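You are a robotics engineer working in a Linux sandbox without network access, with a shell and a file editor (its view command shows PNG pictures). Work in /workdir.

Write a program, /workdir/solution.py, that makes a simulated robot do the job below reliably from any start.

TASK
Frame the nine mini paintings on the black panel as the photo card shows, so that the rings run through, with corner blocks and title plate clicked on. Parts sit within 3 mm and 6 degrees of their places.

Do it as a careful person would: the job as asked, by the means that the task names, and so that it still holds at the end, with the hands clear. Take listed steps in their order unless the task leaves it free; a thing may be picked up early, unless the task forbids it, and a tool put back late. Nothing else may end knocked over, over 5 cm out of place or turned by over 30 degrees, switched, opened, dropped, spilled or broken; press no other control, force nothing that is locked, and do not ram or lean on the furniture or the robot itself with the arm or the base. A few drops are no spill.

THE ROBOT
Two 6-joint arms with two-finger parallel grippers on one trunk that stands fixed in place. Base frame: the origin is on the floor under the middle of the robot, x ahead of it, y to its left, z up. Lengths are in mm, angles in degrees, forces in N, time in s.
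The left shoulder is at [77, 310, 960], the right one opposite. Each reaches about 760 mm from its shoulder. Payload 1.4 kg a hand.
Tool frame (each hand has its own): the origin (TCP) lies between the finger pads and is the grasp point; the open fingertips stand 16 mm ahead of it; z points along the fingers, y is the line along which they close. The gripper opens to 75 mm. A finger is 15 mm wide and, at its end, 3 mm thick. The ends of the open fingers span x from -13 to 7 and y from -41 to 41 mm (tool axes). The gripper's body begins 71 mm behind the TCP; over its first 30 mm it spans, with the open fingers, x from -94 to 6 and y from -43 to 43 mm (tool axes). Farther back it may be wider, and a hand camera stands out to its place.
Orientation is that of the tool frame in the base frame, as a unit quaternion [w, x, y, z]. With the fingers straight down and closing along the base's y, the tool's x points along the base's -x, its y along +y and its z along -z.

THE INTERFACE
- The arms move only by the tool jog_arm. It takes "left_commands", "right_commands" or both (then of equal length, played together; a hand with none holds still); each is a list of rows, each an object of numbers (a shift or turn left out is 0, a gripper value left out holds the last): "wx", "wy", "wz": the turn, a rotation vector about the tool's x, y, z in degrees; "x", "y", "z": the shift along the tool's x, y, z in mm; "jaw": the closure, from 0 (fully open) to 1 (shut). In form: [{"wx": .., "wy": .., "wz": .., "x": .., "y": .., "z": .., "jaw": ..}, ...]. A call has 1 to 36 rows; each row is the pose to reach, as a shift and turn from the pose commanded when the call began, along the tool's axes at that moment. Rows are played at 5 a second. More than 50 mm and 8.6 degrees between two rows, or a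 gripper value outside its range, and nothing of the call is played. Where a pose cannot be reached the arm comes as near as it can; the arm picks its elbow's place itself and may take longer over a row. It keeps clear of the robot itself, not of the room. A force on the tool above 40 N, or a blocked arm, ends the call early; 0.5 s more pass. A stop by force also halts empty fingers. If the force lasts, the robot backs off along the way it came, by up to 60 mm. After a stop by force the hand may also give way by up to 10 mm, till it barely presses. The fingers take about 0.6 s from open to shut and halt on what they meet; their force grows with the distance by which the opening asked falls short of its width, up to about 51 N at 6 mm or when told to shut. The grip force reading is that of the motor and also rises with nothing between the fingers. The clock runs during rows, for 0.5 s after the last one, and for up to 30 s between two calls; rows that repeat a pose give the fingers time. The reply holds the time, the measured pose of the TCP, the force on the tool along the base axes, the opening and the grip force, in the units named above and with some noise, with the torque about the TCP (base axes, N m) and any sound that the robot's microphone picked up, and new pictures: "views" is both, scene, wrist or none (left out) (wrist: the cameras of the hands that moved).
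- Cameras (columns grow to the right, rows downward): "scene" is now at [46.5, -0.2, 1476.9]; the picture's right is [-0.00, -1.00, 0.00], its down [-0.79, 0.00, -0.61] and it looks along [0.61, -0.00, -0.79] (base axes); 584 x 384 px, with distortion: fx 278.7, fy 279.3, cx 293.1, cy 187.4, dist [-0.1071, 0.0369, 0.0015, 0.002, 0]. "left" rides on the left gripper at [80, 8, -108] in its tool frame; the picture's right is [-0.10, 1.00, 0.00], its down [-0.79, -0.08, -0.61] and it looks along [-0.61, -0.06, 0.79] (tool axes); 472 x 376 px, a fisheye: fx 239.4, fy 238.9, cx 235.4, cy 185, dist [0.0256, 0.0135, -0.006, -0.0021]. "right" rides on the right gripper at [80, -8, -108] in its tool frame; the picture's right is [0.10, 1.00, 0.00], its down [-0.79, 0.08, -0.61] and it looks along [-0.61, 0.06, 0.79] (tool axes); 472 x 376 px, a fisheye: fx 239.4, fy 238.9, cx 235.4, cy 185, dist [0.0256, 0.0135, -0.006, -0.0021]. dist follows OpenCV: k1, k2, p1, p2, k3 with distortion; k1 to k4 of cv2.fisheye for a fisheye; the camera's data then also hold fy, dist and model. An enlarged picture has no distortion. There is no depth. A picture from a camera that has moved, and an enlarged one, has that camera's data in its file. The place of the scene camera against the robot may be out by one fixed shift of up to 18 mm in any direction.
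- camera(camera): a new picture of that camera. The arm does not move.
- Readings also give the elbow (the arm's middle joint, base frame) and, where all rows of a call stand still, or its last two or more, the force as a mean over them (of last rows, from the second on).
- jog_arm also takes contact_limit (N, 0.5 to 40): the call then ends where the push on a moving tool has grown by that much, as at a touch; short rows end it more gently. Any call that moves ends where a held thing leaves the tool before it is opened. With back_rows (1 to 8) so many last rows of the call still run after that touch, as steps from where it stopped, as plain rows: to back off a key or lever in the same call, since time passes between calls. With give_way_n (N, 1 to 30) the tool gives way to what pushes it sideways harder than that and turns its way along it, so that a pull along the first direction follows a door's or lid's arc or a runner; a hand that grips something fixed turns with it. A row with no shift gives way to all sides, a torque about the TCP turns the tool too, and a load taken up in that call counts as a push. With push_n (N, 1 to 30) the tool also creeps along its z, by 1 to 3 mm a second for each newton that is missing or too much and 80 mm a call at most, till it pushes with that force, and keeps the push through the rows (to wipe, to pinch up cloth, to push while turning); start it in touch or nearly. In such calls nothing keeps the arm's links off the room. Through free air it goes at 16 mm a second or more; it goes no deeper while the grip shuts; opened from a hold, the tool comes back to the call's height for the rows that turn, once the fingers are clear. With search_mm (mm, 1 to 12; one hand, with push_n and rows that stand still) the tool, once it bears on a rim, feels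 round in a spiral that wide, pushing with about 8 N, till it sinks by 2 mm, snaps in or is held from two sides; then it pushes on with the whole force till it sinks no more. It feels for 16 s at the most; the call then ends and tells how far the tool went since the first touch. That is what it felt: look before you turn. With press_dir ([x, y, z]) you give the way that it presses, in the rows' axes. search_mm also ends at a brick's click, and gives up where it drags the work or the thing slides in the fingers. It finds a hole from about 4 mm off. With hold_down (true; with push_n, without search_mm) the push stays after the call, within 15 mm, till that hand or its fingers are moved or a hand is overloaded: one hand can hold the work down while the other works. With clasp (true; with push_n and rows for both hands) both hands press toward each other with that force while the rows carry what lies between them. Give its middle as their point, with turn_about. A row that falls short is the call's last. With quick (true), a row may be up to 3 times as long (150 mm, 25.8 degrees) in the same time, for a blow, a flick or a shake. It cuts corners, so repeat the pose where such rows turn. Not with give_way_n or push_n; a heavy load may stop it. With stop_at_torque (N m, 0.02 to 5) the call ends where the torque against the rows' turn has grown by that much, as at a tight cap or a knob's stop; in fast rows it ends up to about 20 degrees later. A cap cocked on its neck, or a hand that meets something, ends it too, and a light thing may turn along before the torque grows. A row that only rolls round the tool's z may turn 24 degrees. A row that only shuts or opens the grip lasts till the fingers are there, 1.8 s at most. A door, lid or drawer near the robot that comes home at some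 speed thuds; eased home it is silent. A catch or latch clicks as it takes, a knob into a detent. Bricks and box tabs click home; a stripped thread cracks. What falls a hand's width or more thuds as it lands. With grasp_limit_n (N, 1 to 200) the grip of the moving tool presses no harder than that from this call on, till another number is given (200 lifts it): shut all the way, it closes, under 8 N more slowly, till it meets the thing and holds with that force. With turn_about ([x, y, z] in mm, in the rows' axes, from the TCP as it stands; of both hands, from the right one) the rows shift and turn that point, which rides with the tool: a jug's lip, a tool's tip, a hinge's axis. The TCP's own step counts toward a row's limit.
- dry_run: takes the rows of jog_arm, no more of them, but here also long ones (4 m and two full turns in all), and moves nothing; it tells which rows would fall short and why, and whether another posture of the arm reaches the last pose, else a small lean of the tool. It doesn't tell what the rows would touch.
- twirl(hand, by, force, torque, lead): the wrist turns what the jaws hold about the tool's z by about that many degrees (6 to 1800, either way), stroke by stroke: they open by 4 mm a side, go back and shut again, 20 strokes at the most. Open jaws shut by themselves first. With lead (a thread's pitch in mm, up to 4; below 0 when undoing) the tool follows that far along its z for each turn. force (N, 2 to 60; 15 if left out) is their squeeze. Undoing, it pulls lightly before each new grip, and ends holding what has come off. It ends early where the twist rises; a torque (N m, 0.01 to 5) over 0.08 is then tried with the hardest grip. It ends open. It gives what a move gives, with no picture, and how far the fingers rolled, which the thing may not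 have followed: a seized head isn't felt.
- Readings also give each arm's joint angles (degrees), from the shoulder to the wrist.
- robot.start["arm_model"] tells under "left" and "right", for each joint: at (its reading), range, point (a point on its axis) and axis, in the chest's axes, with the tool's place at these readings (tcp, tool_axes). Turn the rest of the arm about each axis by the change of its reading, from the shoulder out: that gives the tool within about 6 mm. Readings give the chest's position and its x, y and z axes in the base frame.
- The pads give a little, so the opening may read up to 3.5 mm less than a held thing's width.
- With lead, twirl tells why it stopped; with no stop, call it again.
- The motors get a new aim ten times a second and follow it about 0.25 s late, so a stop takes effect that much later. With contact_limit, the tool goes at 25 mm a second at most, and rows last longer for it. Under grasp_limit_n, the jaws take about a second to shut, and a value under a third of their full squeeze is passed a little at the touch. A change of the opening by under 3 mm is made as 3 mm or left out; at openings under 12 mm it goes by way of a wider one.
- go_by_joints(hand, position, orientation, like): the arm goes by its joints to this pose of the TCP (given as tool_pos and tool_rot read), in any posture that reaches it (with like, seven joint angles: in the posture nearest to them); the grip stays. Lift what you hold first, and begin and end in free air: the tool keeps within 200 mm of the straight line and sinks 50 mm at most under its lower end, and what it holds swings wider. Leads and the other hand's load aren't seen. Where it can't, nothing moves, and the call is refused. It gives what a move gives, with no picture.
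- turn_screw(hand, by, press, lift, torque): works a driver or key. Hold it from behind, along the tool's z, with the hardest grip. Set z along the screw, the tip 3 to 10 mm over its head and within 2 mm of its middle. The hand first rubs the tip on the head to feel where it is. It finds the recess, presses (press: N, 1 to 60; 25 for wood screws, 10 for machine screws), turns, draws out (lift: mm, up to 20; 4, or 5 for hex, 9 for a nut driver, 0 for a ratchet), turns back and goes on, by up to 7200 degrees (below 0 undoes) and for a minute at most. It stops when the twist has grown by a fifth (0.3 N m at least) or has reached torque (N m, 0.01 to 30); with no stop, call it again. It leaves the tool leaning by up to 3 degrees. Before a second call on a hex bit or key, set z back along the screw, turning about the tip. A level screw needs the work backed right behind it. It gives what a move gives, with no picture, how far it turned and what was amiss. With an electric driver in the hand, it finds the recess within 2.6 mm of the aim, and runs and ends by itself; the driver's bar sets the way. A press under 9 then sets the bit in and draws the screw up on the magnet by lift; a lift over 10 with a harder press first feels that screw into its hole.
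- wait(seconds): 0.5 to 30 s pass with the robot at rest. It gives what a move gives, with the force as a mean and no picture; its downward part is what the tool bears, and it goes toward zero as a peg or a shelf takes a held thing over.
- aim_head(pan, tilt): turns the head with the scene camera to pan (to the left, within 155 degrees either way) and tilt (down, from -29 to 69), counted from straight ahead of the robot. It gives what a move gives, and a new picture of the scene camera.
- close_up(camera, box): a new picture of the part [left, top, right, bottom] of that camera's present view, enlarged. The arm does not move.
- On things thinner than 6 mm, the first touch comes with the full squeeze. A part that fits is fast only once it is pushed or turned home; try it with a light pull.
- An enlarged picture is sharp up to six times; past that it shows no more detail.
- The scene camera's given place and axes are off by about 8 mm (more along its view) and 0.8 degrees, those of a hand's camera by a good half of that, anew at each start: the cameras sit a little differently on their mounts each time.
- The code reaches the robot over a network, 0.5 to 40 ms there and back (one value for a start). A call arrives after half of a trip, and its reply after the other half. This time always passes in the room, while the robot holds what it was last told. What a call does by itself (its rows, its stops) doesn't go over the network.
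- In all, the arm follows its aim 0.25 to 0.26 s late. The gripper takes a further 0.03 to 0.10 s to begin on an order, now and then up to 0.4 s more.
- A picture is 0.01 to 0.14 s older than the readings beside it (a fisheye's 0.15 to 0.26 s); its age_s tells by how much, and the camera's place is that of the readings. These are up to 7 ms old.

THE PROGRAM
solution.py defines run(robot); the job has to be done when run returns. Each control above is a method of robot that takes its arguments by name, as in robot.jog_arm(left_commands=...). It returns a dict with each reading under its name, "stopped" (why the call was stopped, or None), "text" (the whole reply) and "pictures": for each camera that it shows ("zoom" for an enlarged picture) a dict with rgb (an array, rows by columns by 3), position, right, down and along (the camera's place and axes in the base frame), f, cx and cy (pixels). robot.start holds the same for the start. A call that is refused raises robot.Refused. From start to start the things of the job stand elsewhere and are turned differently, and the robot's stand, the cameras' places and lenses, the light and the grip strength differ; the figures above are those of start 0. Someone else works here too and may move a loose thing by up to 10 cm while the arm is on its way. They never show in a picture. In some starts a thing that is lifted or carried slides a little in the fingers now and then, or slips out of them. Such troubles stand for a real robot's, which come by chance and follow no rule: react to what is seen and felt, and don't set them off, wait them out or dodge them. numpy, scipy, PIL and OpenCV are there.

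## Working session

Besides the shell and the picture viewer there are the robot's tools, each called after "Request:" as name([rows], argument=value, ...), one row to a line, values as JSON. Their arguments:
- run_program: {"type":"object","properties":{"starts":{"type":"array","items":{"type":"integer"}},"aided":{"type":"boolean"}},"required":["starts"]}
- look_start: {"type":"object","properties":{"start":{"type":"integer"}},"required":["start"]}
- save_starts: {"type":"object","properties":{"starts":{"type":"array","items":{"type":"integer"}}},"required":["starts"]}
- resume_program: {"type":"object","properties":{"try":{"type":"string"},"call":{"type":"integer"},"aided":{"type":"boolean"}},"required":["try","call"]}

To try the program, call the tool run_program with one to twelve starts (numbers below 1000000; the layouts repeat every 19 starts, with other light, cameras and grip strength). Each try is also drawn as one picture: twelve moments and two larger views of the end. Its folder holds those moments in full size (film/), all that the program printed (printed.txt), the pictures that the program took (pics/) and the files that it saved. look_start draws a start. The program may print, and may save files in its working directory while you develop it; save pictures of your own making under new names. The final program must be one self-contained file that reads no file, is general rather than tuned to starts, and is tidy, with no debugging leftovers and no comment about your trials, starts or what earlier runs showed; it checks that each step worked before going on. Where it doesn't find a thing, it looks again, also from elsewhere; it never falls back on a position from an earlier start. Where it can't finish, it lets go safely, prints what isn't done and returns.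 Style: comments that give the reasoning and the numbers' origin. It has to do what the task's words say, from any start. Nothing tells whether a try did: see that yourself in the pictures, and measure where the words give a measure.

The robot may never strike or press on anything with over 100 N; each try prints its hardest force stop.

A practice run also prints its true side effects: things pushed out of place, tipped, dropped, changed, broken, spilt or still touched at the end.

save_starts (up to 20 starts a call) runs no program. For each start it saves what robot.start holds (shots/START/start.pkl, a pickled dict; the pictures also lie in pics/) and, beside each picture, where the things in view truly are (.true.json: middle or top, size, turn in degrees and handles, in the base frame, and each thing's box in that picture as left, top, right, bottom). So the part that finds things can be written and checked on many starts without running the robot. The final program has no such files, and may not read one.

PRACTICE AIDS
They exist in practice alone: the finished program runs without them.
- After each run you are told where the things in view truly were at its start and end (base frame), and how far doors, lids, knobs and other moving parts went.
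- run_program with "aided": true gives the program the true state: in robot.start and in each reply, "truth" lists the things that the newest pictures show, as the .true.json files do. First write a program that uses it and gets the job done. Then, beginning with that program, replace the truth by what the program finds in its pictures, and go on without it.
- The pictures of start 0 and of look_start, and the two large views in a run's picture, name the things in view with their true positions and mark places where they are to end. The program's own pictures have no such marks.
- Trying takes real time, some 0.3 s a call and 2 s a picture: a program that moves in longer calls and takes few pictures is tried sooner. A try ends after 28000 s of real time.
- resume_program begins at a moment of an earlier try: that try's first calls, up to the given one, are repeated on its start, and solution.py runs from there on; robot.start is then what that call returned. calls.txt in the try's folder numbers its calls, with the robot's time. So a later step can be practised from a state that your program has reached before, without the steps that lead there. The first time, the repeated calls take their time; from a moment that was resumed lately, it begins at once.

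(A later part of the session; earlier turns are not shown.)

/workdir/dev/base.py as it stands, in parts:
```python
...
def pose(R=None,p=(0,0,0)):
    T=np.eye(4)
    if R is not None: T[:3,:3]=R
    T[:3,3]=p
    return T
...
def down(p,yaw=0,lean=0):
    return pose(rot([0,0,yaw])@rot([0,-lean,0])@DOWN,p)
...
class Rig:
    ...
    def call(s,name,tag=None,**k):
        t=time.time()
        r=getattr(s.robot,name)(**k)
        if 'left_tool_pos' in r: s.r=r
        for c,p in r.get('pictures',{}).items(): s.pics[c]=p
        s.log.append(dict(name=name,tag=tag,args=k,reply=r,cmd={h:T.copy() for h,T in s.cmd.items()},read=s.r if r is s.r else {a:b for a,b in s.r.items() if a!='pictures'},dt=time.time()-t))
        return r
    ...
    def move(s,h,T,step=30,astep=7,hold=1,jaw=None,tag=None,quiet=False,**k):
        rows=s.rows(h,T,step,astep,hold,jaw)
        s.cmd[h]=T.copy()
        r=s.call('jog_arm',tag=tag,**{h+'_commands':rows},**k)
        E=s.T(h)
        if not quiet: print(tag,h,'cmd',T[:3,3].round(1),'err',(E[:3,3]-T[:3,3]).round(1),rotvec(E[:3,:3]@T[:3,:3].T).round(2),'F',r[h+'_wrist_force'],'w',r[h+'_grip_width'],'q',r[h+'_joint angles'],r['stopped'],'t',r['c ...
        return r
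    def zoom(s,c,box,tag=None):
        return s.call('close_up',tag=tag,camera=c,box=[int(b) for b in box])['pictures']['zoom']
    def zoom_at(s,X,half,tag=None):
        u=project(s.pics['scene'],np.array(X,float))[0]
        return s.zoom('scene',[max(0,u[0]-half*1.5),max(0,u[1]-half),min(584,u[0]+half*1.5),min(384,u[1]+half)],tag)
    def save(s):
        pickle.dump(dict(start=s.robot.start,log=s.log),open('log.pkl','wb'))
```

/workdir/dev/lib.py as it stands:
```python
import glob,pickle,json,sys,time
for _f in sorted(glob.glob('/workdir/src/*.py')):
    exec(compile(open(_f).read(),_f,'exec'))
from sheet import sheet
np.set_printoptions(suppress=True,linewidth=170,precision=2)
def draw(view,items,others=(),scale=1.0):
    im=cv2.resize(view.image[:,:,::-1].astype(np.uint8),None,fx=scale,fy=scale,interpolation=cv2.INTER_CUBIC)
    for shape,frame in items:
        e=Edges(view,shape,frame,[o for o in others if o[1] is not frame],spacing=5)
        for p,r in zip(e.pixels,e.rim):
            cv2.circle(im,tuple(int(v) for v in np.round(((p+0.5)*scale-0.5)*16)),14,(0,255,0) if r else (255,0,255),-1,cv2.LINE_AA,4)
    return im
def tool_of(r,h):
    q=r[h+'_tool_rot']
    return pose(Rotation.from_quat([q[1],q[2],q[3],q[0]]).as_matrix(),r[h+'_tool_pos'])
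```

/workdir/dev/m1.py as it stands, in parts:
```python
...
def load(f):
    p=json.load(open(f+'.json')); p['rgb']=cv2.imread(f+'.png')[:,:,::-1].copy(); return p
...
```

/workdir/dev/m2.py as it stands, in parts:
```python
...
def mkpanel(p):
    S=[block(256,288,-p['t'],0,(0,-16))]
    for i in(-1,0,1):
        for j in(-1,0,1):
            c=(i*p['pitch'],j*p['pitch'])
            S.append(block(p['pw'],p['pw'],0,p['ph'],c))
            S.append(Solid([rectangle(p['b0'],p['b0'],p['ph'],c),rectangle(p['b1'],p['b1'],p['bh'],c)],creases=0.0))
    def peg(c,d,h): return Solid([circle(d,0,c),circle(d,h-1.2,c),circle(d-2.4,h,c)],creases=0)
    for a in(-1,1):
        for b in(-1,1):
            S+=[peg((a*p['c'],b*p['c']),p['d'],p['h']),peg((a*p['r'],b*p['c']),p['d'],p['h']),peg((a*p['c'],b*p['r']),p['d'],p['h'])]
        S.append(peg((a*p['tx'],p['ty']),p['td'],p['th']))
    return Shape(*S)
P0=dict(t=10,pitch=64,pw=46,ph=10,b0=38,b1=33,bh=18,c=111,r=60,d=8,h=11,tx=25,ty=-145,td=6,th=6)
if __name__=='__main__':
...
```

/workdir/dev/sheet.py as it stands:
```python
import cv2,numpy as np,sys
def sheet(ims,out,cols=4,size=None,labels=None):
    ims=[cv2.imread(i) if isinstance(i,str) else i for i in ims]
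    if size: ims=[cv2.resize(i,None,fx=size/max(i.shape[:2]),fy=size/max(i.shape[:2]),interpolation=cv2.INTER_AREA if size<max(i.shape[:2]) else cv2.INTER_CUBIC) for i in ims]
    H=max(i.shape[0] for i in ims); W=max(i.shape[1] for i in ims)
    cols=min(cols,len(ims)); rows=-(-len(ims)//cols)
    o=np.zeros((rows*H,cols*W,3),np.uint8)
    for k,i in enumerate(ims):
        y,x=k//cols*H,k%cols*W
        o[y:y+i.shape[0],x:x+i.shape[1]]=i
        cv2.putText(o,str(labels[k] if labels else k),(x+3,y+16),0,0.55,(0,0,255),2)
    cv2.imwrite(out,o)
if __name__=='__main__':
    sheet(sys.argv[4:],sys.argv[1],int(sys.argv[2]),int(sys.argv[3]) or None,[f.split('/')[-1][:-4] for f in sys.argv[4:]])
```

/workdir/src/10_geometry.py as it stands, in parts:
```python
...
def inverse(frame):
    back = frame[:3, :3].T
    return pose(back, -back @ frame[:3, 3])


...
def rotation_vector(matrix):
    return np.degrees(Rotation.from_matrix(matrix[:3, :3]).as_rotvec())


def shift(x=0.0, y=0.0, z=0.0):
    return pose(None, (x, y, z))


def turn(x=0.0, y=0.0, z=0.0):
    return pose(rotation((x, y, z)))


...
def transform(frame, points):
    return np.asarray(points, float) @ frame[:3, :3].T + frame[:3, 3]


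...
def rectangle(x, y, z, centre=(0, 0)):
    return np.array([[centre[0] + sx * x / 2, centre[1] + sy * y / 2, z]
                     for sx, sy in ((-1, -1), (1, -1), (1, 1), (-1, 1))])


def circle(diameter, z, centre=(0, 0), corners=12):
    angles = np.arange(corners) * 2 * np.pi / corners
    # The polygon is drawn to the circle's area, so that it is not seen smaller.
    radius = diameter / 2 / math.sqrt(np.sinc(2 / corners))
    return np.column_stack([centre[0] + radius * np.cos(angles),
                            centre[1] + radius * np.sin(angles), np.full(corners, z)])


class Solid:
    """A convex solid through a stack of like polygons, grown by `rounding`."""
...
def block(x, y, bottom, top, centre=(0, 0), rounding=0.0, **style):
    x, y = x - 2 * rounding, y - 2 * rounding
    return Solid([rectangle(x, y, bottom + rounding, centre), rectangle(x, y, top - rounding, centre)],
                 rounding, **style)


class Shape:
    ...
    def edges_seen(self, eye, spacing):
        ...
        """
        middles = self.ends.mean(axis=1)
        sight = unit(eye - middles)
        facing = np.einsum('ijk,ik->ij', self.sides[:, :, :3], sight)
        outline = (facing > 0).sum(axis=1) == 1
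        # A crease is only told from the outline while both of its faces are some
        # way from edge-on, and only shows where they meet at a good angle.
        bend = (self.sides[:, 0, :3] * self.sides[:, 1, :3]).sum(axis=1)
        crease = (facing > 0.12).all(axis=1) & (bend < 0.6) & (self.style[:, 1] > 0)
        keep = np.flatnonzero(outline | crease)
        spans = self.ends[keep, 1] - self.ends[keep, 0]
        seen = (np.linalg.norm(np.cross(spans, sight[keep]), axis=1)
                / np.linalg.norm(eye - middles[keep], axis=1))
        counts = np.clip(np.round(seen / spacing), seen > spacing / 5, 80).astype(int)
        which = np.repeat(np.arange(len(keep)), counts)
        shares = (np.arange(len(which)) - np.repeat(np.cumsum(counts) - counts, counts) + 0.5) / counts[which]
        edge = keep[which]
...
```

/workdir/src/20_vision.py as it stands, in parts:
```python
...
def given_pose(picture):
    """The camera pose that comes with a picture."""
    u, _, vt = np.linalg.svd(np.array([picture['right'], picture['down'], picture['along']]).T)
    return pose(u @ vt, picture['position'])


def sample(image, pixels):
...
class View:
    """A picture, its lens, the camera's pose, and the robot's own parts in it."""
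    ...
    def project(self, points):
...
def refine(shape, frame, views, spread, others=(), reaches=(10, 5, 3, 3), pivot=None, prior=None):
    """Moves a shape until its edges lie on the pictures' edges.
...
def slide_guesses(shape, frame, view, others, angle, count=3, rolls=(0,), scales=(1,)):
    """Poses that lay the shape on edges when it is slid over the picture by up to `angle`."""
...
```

View /workdir/view/a.png

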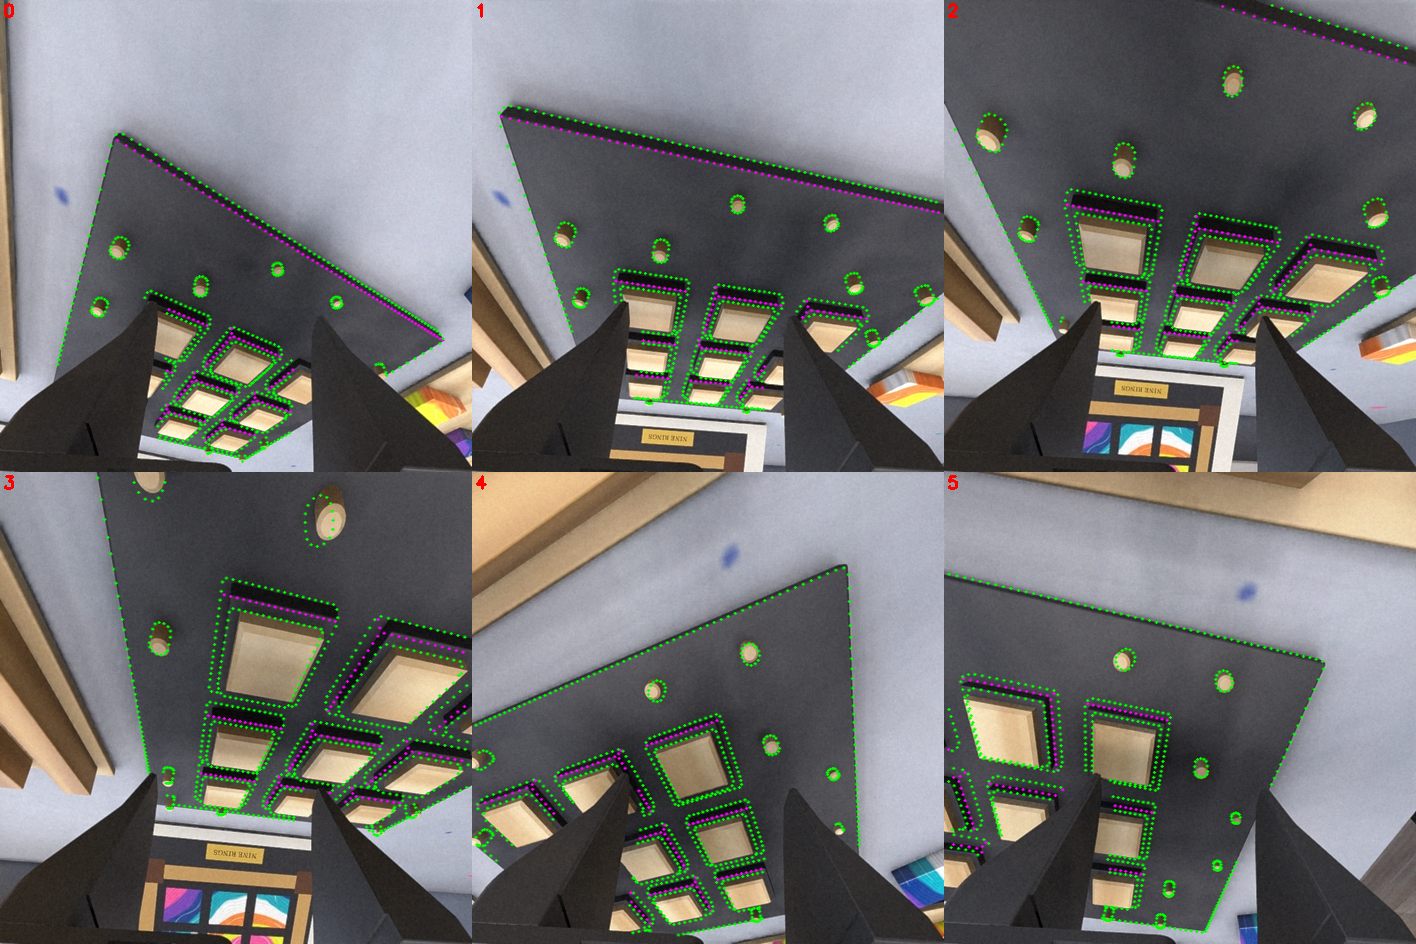

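```bash
cd /workdir/dev; cat > m3.py <<'EOF'
from lib import *
import lib
from m2 import mkpanel,P0
D=pickle.load(open('m2.pkl','rb'))[:10]
fing=Shape(*[Solid([rectangle(22,6,17,(-3,s*39)),rectangle(90,40,-71,(-40,s*55))]) for s in(-1,1)],block(110,170,-140,-68,(-45,0)))
V=[];F=[]
for p,T,f,tag,q in D:
    C=given_pose(p); V.append(View(p,C,[(fing,inverse(C)@T,2.0)])); F.append(f)
p=json.load(open('/workdir/runs/003_start0/pics/001_zoom.json')); p['rgb']=cv2.imread('/workdir/runs/003_start0/pics/001_zoom.png')[:,:,::-1]
V.append(View(p,given_pose(p))); F0=shift(564,-52,750)@turn(z=-93)@shift(0,16,0)
F.append(slide_guesses(mkpanel(P0),F0,V[-1],(),2)[0])
def sc(P,commit=False,reaches=(4,3)):
    s=mkpanel(P); tot=0
    for i,v in enumerate(V):
        f=refine(s,F[i],[v],[30]*3+[10]*3,reaches=reaches); tot+=f.support
        if commit: F[i]=f.pose
    return tot/len(V)
P=dict(P0); P.update(pw=44,b0=36,b1=31)
for step in (1.5,1,0.6,0.4,0.25):
    best=sc(P,True,(10,6,4,3))
    best=sc(P,True)
    for k in P:
        for d in (step,-step):
            moved=False
            while True:
                Q=dict(P);Q[k]+=d*(0.4 if k=='pitch' else 1);s=sc(Q)
                if s>best+2e-4: P=Q;best=sc(P,True);moved=True
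                else: break
            if moved: break
    print(round(best,3),{k:round(v,2) for k,v in P.items()},flush=True)
s=mkpanel(P)
print([round(refine(s,F[i],[v],[30]*3+[10]*3).support,2) for i,v in enumerate(V)])
sheet([draw(V[i],[(s,F[i])],scale=1.6) for i in (4,7)],'/workdir/view/a.png',2)
EOF
time python3 m3.py
```

```text
0.748 {'t': 8.5, 'pitch': 64, 'pw': 41.0, 'ph': 5.5, 'b0': 39.0, 'b1': 26.5, 'bh': 18, 'c': 111, 'r': 60, 'd': 8, 'h': 11, 'tx': 25, 'ty': -145, 'td': 6, 'th': 6}
0.798 {'t': 9.5, 'pitch': 64, 'pw': 41.0, 'ph': 6.5, 'b0': 41.0, 'b1': 26.5, 'bh': 17, 'c': 111, 'r': 60, 'd': 8, 'h': 11, 'tx': 25, 'ty': -145, 'td': 6, 'th': 6}
0.818 {'t': 9.5, 'pitch': 64, 'pw': 41.6, 'ph': 7.1, 'b0': 41.6, 'b1': 27.7, 'bh': 17, 'c': 111, 'r': 60, 'd': 8, 'h': 11, 'tx': 25, 'ty': -145, 'td': 6, 'th': 6}
0.823 {'t': 9.5, 'pitch': 64.16, 'pw': 41.6, 'ph': 7.5, 'b0': 41.6, 'b1': 28.1, 'bh': 17, 'c': 111, 'r': 60, 'd': 7.6, 'h': 11, 'tx': 25, 'ty': -145, 'td': 6, 'th': 6}
0.83 {'t': 9.5, 'pitch': 64.16, 'pw': 41.35, 'ph': 7.5, 'b0': 41.35, 'b1': 28.35, 'bh': 17, 'c': 111.25, 'r': 60, 'd': 7.6, 'h': 11.5, 'tx': 25, 'ty': -145.25, 'td': 6, 'th': 6.25}
[0.84, 0.87, 0.86, 0.81, 0.79, 0.8, 0.82, 0.81, 0.84, 0.84, 0.86]
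real	0m24.188s
user	0m24.251s
sys	0m0.132s
```

View /workdir/view/a.png

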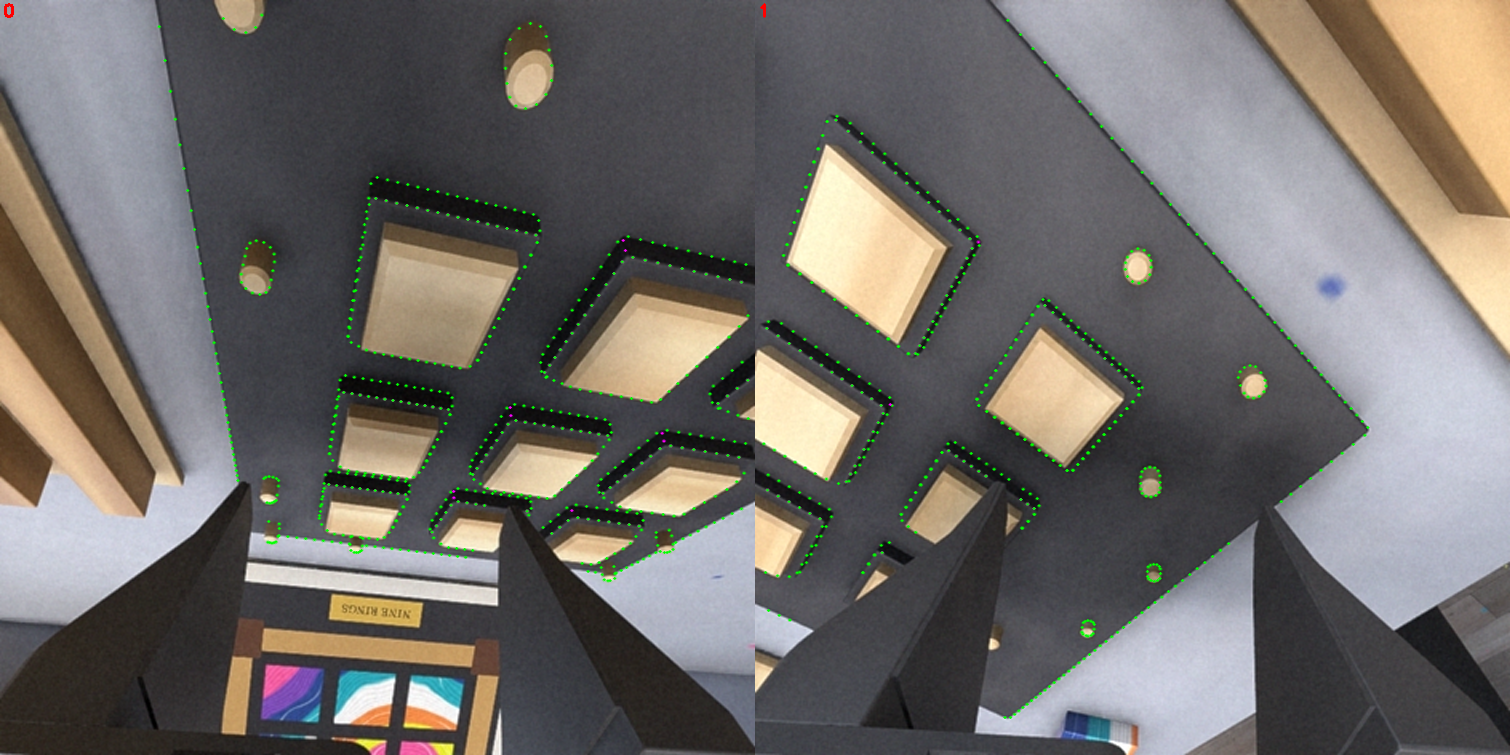

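```bash
cd /workdir/dev; python3 - <<'EOF'
s=open('m2.py').read()
s=s.replace("rectangle(p['b1'],p['b1'],p['bh'],c)],creases=0.0)","rectangle(p['b0'],p['b0'],p['bm'],c),rectangle(p['b1'],p['b1'],p['bh'],c)],creases=0.5)")
s=s.replace("circle(d,h-1.2,c),circle(d-2.4,h,c)","circle(d,h-p['ch'],c),circle(d-p['cw'],h,c)").replace("block(256,288,-p['t'],0,(0,-16))","block(p['W'],p['L'],-p['t'],0,(0,p['oy']))")
s=s.replace("P0=dict(t=10,pitch=64,pw=46,ph=10,b0=38,b1=33,bh=18,c=111,r=60,d=8,h=11,tx=25,ty=-145,td=6,th=6)","P0=dict(t=10,pitch=64,pw=42,ph=8,b0=33,bm=14,b1=28,bh=18,c=111,r=60,d=8,h=12,tx=25,ty=-145,td=6,th=6,ch=1.5,cw=2.6,W=256,L=288,oy=-16)")
open('m2.py','w').write(s)
s=open('m3.py').read()
s=s.replace("; P.update(pw=44,b0=36,b1=31)","").replace("(1.5,1,0.6,0.4,0.25)","(1,0.6,0.4,0.25,0.15)").replace("[draw(V[i],[(s,F[i])],scale=1.6) for i in (4,7)]","[draw(V[4],[(s,F[4])],scale=3)[:800,400:1300]]")
open('m3.py','w').write(s)
EOF
sed -i 's/bend < 0.6/bend < 0.9/' ../src/10_geometry.py; python3 m3.py
```

```text
0.764 {'t': 9, 'pitch': 64, 'pw': 41, 'ph': 8, 'b0': 33, 'bm': 14, 'b1': 27, 'bh': 17, 'c': 111, 'r': 60, 'd': 7, 'h': 12, 'tx': 25, 'ty': -145, 'td': 6, 'th': 7, 'ch': 1.5, 'cw': 1.6, 'W': 256, 'L': 287, 'oy': -16}
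0.793 {'t': 10.2, 'pitch': 64, 'pw': 41.6, 'ph': 7.4, 'b0': 33, 'bm': 14, 'b1': 28.8, 'bh': 16.4, 'c': 111, 'r': 60, 'd': 7, 'h': 12, 'tx': 25, 'ty': -145, 'td': 5.4, 'th': 7, 'ch': 1.5, 'cw': 2.2, 'W': 255.4, 'L': 287, 'oy': -16}
0.799 {'t': 10.2, 'pitch': 64, 'pw': 41.6, 'ph': 7.4, 'b0': 33, 'bm': 14, 'b1': 29.2, 'bh': 16.4, 'c': 111, 'r': 60, 'd': 7.4, 'h': 11.6, 'tx': 25, 'ty': -145, 'td': 5.4, 'th': 7, 'ch': 1.1, 'cw': 2.2, 'W': 255.4, 'L': 287, 'oy': -16}
0.801 {'t': 10.2, 'pitch': 64, 'pw': 41.35, 'ph': 7.4, 'b0': 32.75, 'bm': 14, 'b1': 29.2, 'bh': 16.4, 'c': 111, 'r': 60, 'd': 7.4, 'h': 11.6, 'tx': 25, 'ty': -145, 'td': 5.4, 'th': 7, 'ch': 1.1, 'cw': 2.2, 'W': 255.4, 'L': 287, 'oy': -16}
0.801 {'t': 10.2, 'pitch': 64, 'pw': 41.35, 'ph': 7.4, 'b0': 32.75, 'bm': 14, 'b1': 29.2, 'bh': 16.4, 'c': 111, 'r': 60, 'd': 7.4, 'h': 11.6, 'tx': 25, 'ty': -145, 'td': 5.4, 'th': 7, 'ch': 1.1, 'cw': 2.2, 'W': 255.4, 'L': 287, 'oy': -16}
[0.78, 0.81, 0.83, 0.79, 0.76, 0.78, 0.82, 0.79, 0.82, 0.78, 0.85]
```

View /workdir/view/a.png

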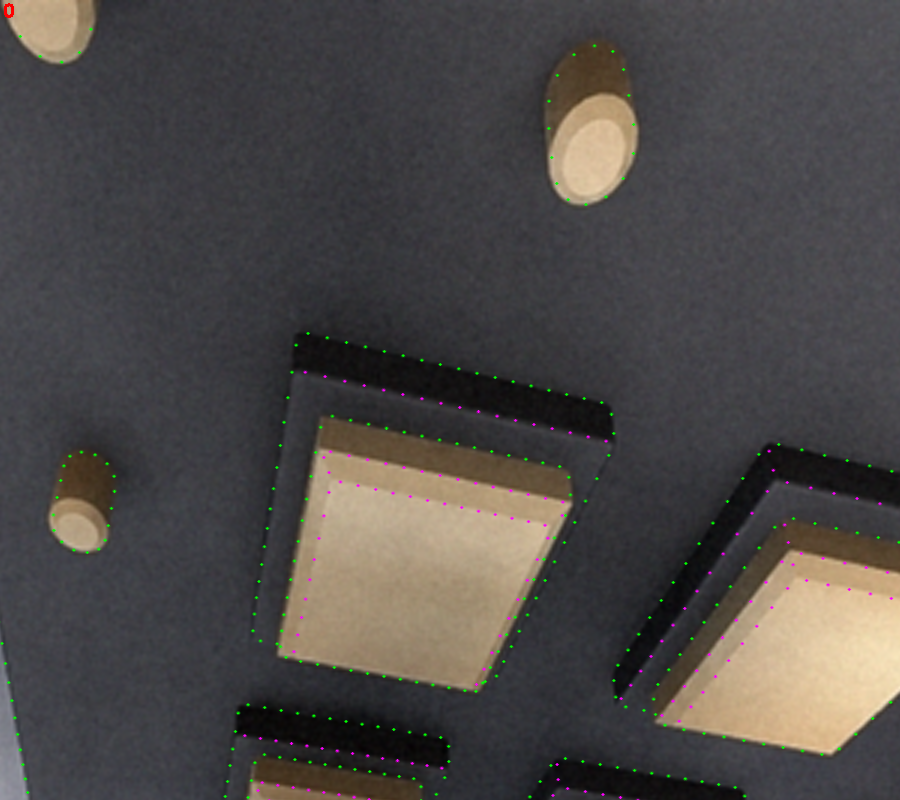

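```bash
cd /workdir; cat > solution.py <<'EOF'
import sys; sys.path.insert(0,'/workdir/dev')
from base import *
def run(robot):
    g=Rig(robot)
    try:
        h='right'
        for X,half in (([341,-368,755],22),([671,-551,757],20),([370,-250,755],26),([364,80,748],22),([460,-338,762],24)):
            g.zoom_at(X,half,'part')
        g.move(h,down([370,-250,830],-10,0),tag='plate'); g.zoom(h,[160,40,310,190],'p')
        g.move(h,down([341,-368,820],-60,0),tag='block'); g.zoom(h,[190,70,290,170],'p')
        g.move(h,down([330,-200,920],40,0),tag='up')
        P=np.array([330,40,1000.])
        eye=g.pics['scene']['position']; d=(P-eye)/np.linalg.norm(P-eye)
        z=np.array([0,1.,0]); z-=d*(d@z); z/=np.linalg.norm(z)
        for name,x in (('front',d),('side',np.cross(d,z))):
            T=pose(np.column_stack([x,np.cross(z,x),z]),P)
            q=Rot.from_matrix(T[:3,:3]).as_quat()
            r=g.call('go_by_joints',hand=h,position=P.tolist(),orientation=[q[3],q[0],q[1],q[2]]); print(r['text'])
            g.cmd[h]=T
            for jaw in (0,0.35,1):
                g.move(h,T,jaw=jaw,hold=4,tag=name)
                if jaw!=1:
                    g.zoom_at(P-z*70,75,name)
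                g.zoom_at(P-z*25,33,name+'tip')
                if name=='side': g.zoom(h,[130,100,340,310],'own')
    finally:
        g.save()
EOF
```

```text
(no output)
```

Request:
run_program(starts=[0])

```text
start 0: the program ran to its end; ended at 23 s after 31 calls; force stops 0; side effects: none; picture: runs/005_start0/film.png
truly, at the start (base frame, mm): backing panel middle [564.0, -52.0, 754.0], turned -93.0 degrees; mini painting middle [498.0, 155.0, 757.0], turned 92.0 degrees; mini painting middle [605.0, 151.0, 757.0], turned 171.0 degrees; mini painting middle [364.0, 80.0, 748.0], turned 19.0 degrees; mini painting middle [399.0, 412.0, 753.0], turned 79.0 degrees; mini painting middle [628.0, 452.0, 748.0], turned -38.0 degrees; mini painting middle [329.0, 413.0, 753.0], turned 95.0 degrees; mini painting middle [345.0, 180.0, 757.0], turned -164.0 degrees; mini painting middle [513.0, 349.0, 757.0], turned 178.0 degrees; mini painting middle [533.0, 270.0, 757.0], turned 5.0 degrees; frame rail middle [547.0, -236.0, 762.0], turned 1.0 degrees; frame rail middle [547.0, -286.0, 762.0], turned 1.0 degrees; frame rail middle [487.0, -338.0, 762.0], turned 174.0 degrees; frame rail middle [548.0, -386.0, 762.0], turned 1.0 degrees; corner block middle [671.0, -551.0, 757.0], turned 65.0 degrees; corner block middle [341.0, -368.0, 755.0], turned 91.0 degrees
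truly, at the end (base frame, mm): backing panel middle [564.0, -52.0, 754.0], turned -93.0 degrees; mini painting middle [498.0, 155.0, 757.0], turned 92.0 degrees; mini painting middle [605.0, 151.0, 757.0], turned 171.0 degrees; mini painting middle [364.0, 80.0, 748.0], turned 19.0 degrees; mini painting middle [399.0, 412.0, 753.0], turned 79.0 degrees; mini painting middle [628.0, 452.0, 748.0], turned -38.0 degrees; mini painting middle [329.0, 413.0, 753.0], turned 95.0 degrees; mini painting middle [345.0, 180.0, 757.0], turned -164.0 degrees; mini painting middle [513.0, 349.0, 757.0], turned 178.0 degrees; mini painting middle [533.0, 270.0, 757.0], turned 5.0 degrees; frame rail middle [547.0, -236.0, 762.0], turned 1.0 degrees; frame rail middle [547.0, -286.0, 762.0], turned 1.0 degrees; frame rail middle [487.0, -338.0, 762.0], turned 174.0 degrees; frame rail middle [548.0, -386.0, 762.0], turned 1.0 degrees; corner block middle [671.0, -551.0, 757.0], turned 65.0 degrees; corner block middle [341.0, -368.0, 755.0], turned 91.0 degrees
4.1, 0.0, 102.6, 63.2, 89.9, -17.1] None t 8.9 2.41
clock: 10.4
left_tool_pos: [266.9, 452.3, 959.2]
left_tool_rot: [-0.003, 0.0, 1.0, 0.003]
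left_wrist_force: [-0.2, 1.5, 0.0]
left_moment: [0.0, -0.02, -0.02]
left_grip_width: 75.1
left_gripper_force: 0.0
left_joint angles: [-31.0, 4.9, 0.0, 104.2, 70.9, 90.5, -30.9]
left_elbow: [96.9, 322.1, 1222.9]
right_tool_pos: [331.2, 40.1, 1000.3]
right_tool_rot: [0.628, -0.599, 0.33, 0.372]
right_wrist_force: [1.4, 0.5, -0.9]
right_moment: [0.02, 0.05, 0.01]
right_grip_width: 75.1
right_gripper_force: 0.1
right_joint angles: [34.0, 12.7, 0.0, 143.2, -72.9, 32.4, -24.6]
right_elbow: [124.9, -256.1, 1217.9]
chest position: [0.1, 0.1, 960.1]
chest axes: [[1.0, 0.0, 0.0], [0.0, 1.0, 0.0], [0.0, 0.0, 1.0]]
head pan, tilt: [-0.1, 52.1]
front right cmd [ 330.   40. 1000.] err [ 0.5  0.2 -0.1] [ 0.12  0.22 -0.38] F [1.3, -0.2, -0.8] w 75.1 q [34.0, 12.7, 0.0, 143.3, -72.9, 32.4, -24.7] None t 11.9 1.35
front right cmd [ 330.   40. 1000.] err [-0.3  0.1 -0.2] [0.04 0.28 0.13] F [-0.6, -0.6, 0.7] w 49.0 q [33.9, 12.8, 0.0, 143.3, -72.9, 32.0, -24.7] None t 13.7 1.2
front right cmd [ 330.   40. 1000.] err [-0.4  0.2 -0.1] [0.07 0.03 0.01] F [-0.5, 0.7, 0.7] w 0.0 q [34.0, 12.7, 0.0, 143.3, -72.9, 32.0, -24.9] None t 15.6 1.39
clock: 16.9
left_tool_pos: [267.0, 452.3, 959.2]
left_tool_rot: [-0.003, 0.0, 1.0, 0.003]
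left_wrist_force: [0.5, 0.7, -0.3]
left_moment: [0.02, -0.01, 0.01]
left_grip_width: 75.1
left_gripper_force: 0.1
left_joint angles: [-31.0, 4.9, 0.0, 104.2, 70.9, 90.5, -30.9]
left_elbow: [96.9, 322.1, 1222.9]
right_tool_pos: [330.8, 40.6, 1001.7]
right_tool_rot: [0.704, -0.661, -0.193, -0.175]
right_wrist_force: [0.9, 0.3, -1.3]
right_moment: [0.0, 0.02, 0.02]
right_grip_width: 0.0
right_gripper_force: 37.7
right_joint angles: [36.1, 25.0, 0.0, 147.6, -88.0, 33.9, -115.8]
right_elbow: [166.0, -221.9, 1199.1]
chest position: [0.1, 0.1, 960.1]
chest axes: [[1.0, 0.0, 0.0], [0.0, 1.0, 0.0], [0.0, 0.0, 1.0]]
head pan, tilt: [-0.1, 52.1]
side right cmd [ 330.   40. 1000.] err [0.9 0.6 1.3] [-0.6   0.69  0.23] F [-0.9, 0.2, -1.0] w 74.9 q [36.0, 25.1, 0.0, 147.6, -88.0, 33.9, -115.8] None t 19.0 1.55
side right cmd [ 330.   40. 1000.] err [0.9 0.7 0.9] [-0.73  0.62  0.11] F [0.9, 1.0, 0.7] w 48.8 q [36.1, 25.0, 0.0, 147.7, -87.9, 33.9, -115.8] None t 20.8 1.21
side right cmd [ 330.   40. 1000.] err [1.4 0.4 1.3] [-0.76  0.69  0.19] F [0.0, 0.4, -0.9] w 0.0 q [36.0, 24.9, 0.0, 147.6, -87.7, 33.9, -115.8] None t 22.6 1.2
```

```bash
cd /workdir/dev; cat > m4.py <<'EOF'
from lib import *
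L=pickle.load(open('/workdir/runs/005_start0/log.pkl','rb'))['log']
Z=[e for e in L if e['name']=='close_up']
print([e['tag'] for e in Z])
bgr=lambda e:e['reply']['pictures']['zoom']['rgb'][:,:,::-1].copy()
sheet([bgr(e) for e in Z if e['tag'] in('part','p')][1:],'/workdir/view/a.png',3,480)
ims=[]
for e in Z:
    if e['tag'] in('front','side','fronttip','sidetip') and e['read']['right_grip_width']>70:
        p=e['reply']['pictures']['zoom']; v=View(p,given_pose(p)); T=tool_of(e['read'],'right')
        tip='tip' in e['tag']; s=6 if tip else 2.2
        zz=np.arange(-90,35,1/s) if tip else np.arange(-280,60,1/s); aa=np.arange(-50,50,1/s) if tip else np.arange(-125,125,1/s)
        A,B=np.meshgrid(zz,aa)
        X=np.stack([B,0*B,A],-1) if 'side' in e['tag'] else np.stack([0*B,B,A],-1)
        im=sample(v.image,v.project(transform(T,X)))[:,:,::-1]
        im=(255*(im/255)**0.6).astype(np.uint8).copy()
        st=10 if tip else 50
        for k in range(-300,300,st):
            x=int((k-zz[0])*s); y=int((k-aa[0])*s)
            cv2.line(im,(x,0),(x,8),(0,0,255)); cv2.putText(im,str(k),(x-8,20),0,0.4,(0,0,255))
            cv2.line(im,(0,y),(8,y),(0,0,255)); cv2.putText(im,str(k),(10,y+4),0,0.4,(0,0,255))
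            for j in range(-300,300,st): cv2.circle(im,(x,int((j-aa[0])*s)),1,(0,0,255),-1)
        ims.append(im)
sheet(ims,'/workdir/view/b.png',2)
EOF
python3 m4.py
```

```text
['part', 'part', 'part', 'part', 'part', 'p', 'p', 'front', 'fronttip', 'front', 'fronttip', 'fronttip', 'side', 'sidetip', 'own', 'side', 'sidetip', 'own', 'sidetip', 'own']
```

View /workdir/view/a.png

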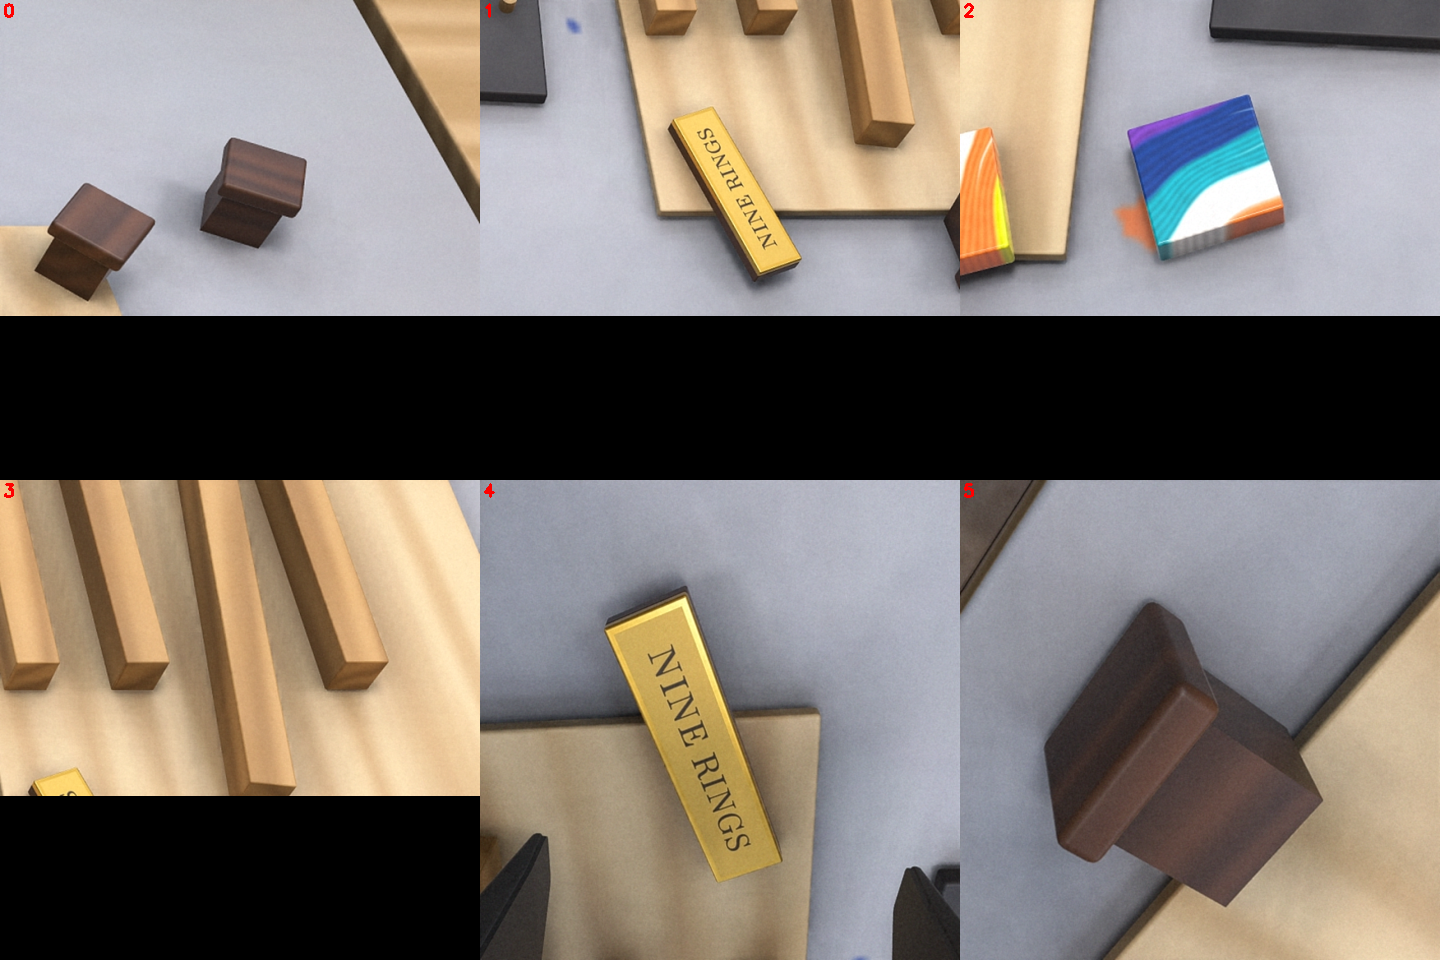

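View /workdir/view/b.png

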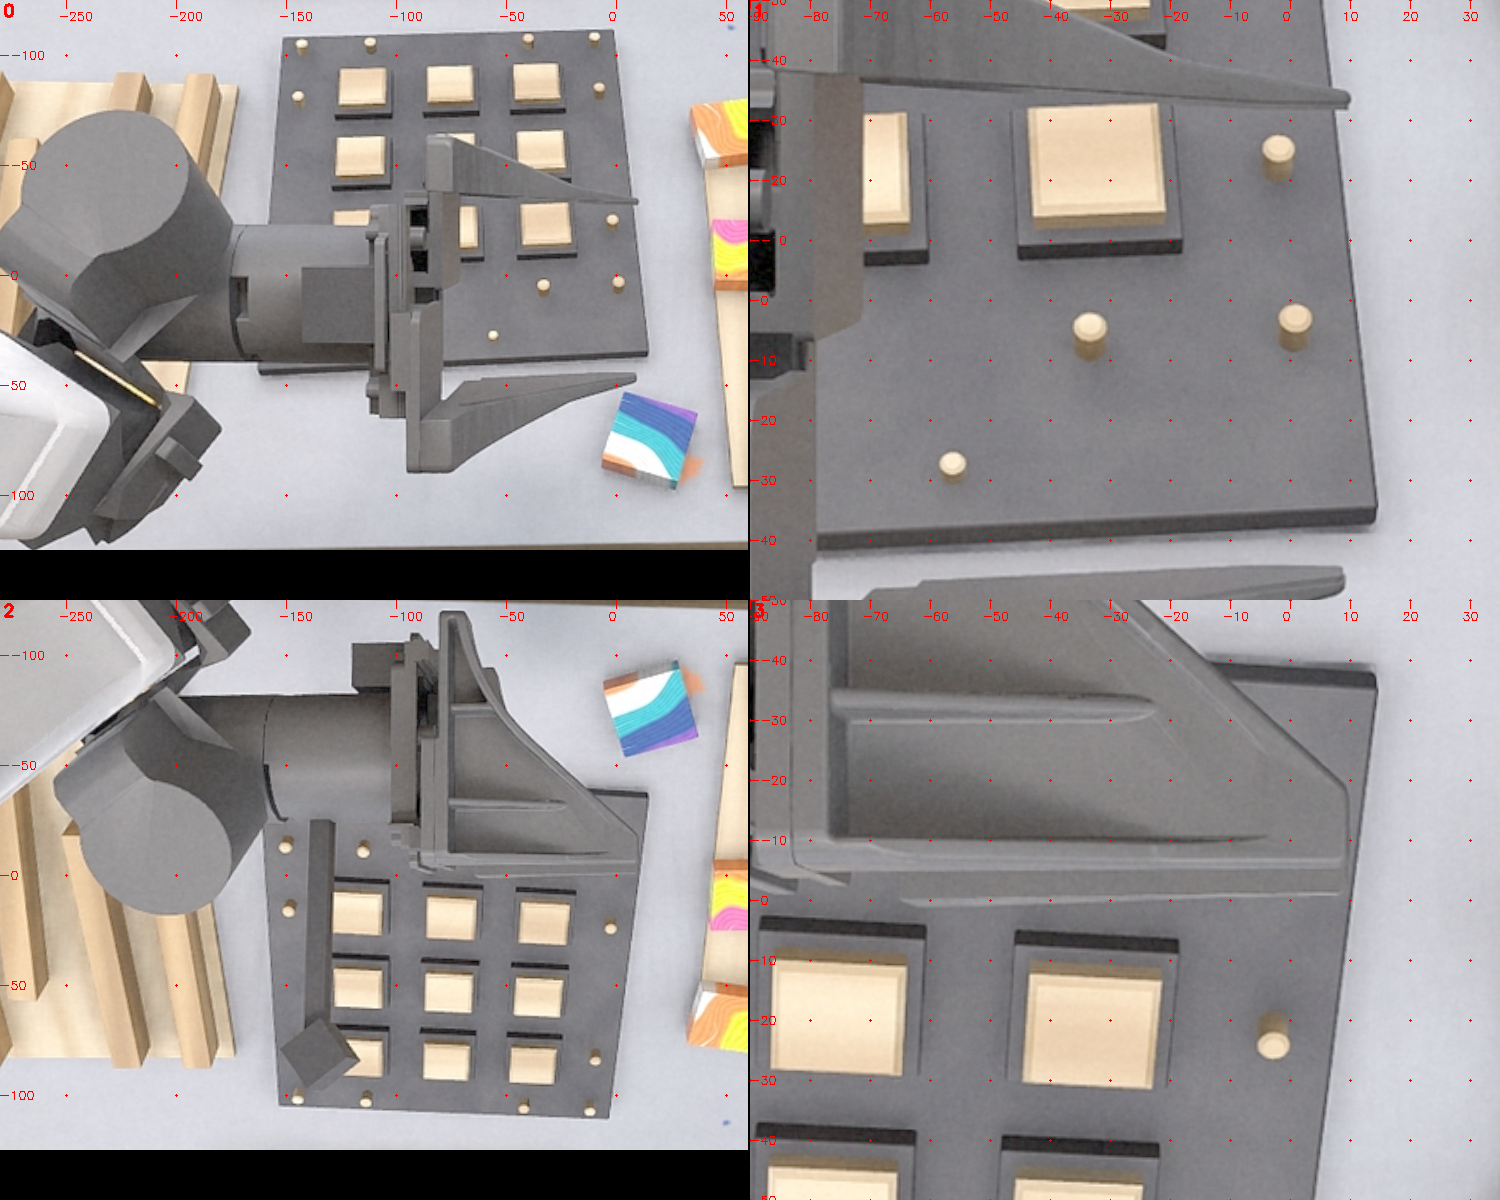

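```bash
cd /workdir/dev; cat > m5.py <<'EOF'
from lib import *
def span(x0,x1,y0,y1,z): return rectangle(x1-x0,abs(y1-y0),z,((x0+x1)/2,(y0+y1)/2))
def tips(P,w):
    return Shape(*[Solid([span(P['x1'],P['xa'],s*w/2,s*(w/2+P['t1']),P['z1']),span(P['x0'],P['xb'],s*w/2,s*(w/2+P['t0']),P['z0'])],creases=0) for s in(-1,1)])
def rest(w):
    return Shape(block(200,200,-100,-12,(-40,0)))
P=dict(x0=-5,x1=-32,xa=7,xb=7,t0=3,t1=6.5,z0=16,z1=-14)
V=[]
for i in range(19):
    s=pickle.load(open(f'/workdir/shots/{i}/start.pkl','rb'))
    for h in('left','right'):
        p=s['pictures'][h]; M=inverse(tool_of(s,h))@given_pose(p)
        if i<5: print(h,M[:3,3],M[:3,2],p['f'])
        V.append(View(p,M))
F=[np.eye(4)]*len(V)
sp=[4,4,4,.4,.4,.4]
def sc(P,reaches=(3,3),commit=False):
    s=tips(P,75);tot=0
    for i,v in enumerate(V):
        f=refine(s,F[i],[v],sp,[(block_,np.eye(4))],reaches=reaches,pivot=v.camera[:3,3],prior=np.eye(4)); tot+=f.support
        if commit: F[i]=f.pose
    return tot/len(V)
block_=Shape(block(60,120,-13.9,-12,(-10,0)))
for i,v in enumerate(V): F[i]=slide_guesses(tips(P,75),np.eye(4),v,[(block_,np.eye(4))],3.5,scales=(.96,1,1.04))[0]
for step in (1,0.5,0.25):
    sc(P,(6,4,3),True); best=sc(P,commit=True)
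    for k in ('x0','x1','xa','t0','t1'):
        for d in (step,-step):
            moved=False
            while True:
                Q=dict(P);Q[k]+=d;s=sc(Q)
                if s>best+2e-4: P=Q;best=sc(P,commit=True);moved=True
                else: break
            if moved: break
    print(round(best,3),P)
E=np.array([np.r_[f[:3,3],rotation_vector(f)] for f in F]); print(E.mean(0),E.std(0)); print(E[::2].mean(0),E[1::2].mean(0))
sheet([draw(V[i],[(tips(P,75),F[i])],[(block_,np.eye(4))],scale=3)[380:700,400:1100] for i in range(0,8)],'/workdir/view/a.png',2)
EOF
python3 m5.py
```

```text
left [  79.25    7.65 -108.28] [-0.61 -0.06  0.79] 239.4
right [  79.97   -7.79 -106.73] [-0.61  0.06  0.79] 239.4
left [  79.38    8.59 -108.67] [-0.61 -0.06  0.79] 239.4
right [  80.02   -8.3  -106.37] [-0.61  0.06  0.79] 239.4
left [  80.28    8.01 -108.75] [-0.61 -0.06  0.79] 239.4
right [  79.53   -8.26 -106.82] [-0.61  0.06  0.79] 239.4
left [  79.77    8.52 -108.3 ] [-0.61 -0.06  0.79] 239.4
right [  79.72   -7.51 -107.03] [-0.61  0.06  0.79] 239.4
left [  80.62    8.03 -108.32] [-0.61 -0.06  0.79] 239.4
right [  79.69   -7.8  -106.87] [-0.61  0.06  0.79] 239.4
0.281 {'x0': -4, 'x1': -32, 'xa': 8, 'xb': 7, 't0': 3, 't1': 5.5, 'z0': 16, 'z1': -14}
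0.266 {'x0': -4, 'x1': -33.0, 'xa': 7.0, 'xb': 7, 't0': 3, 't1': 5.5, 'z0': 16, 'z1': -14}
0.265 {'x0': -4, 'x1': -32.5, 'xa': 7.0, 'xb': 7, 't0': 3, 't1': 5.5, 'z0': 16, 'z1': -14}
[ 0.09  0.14  0.4   0.03 -0.01  0.01] [3.29 4.61 3.3  0.79 0.24 0.67]
[-0.67 -0.82  0.17 -0.13 -0.02 -0.14] [0.85 1.11 0.63 0.19 0.   0.15]
```

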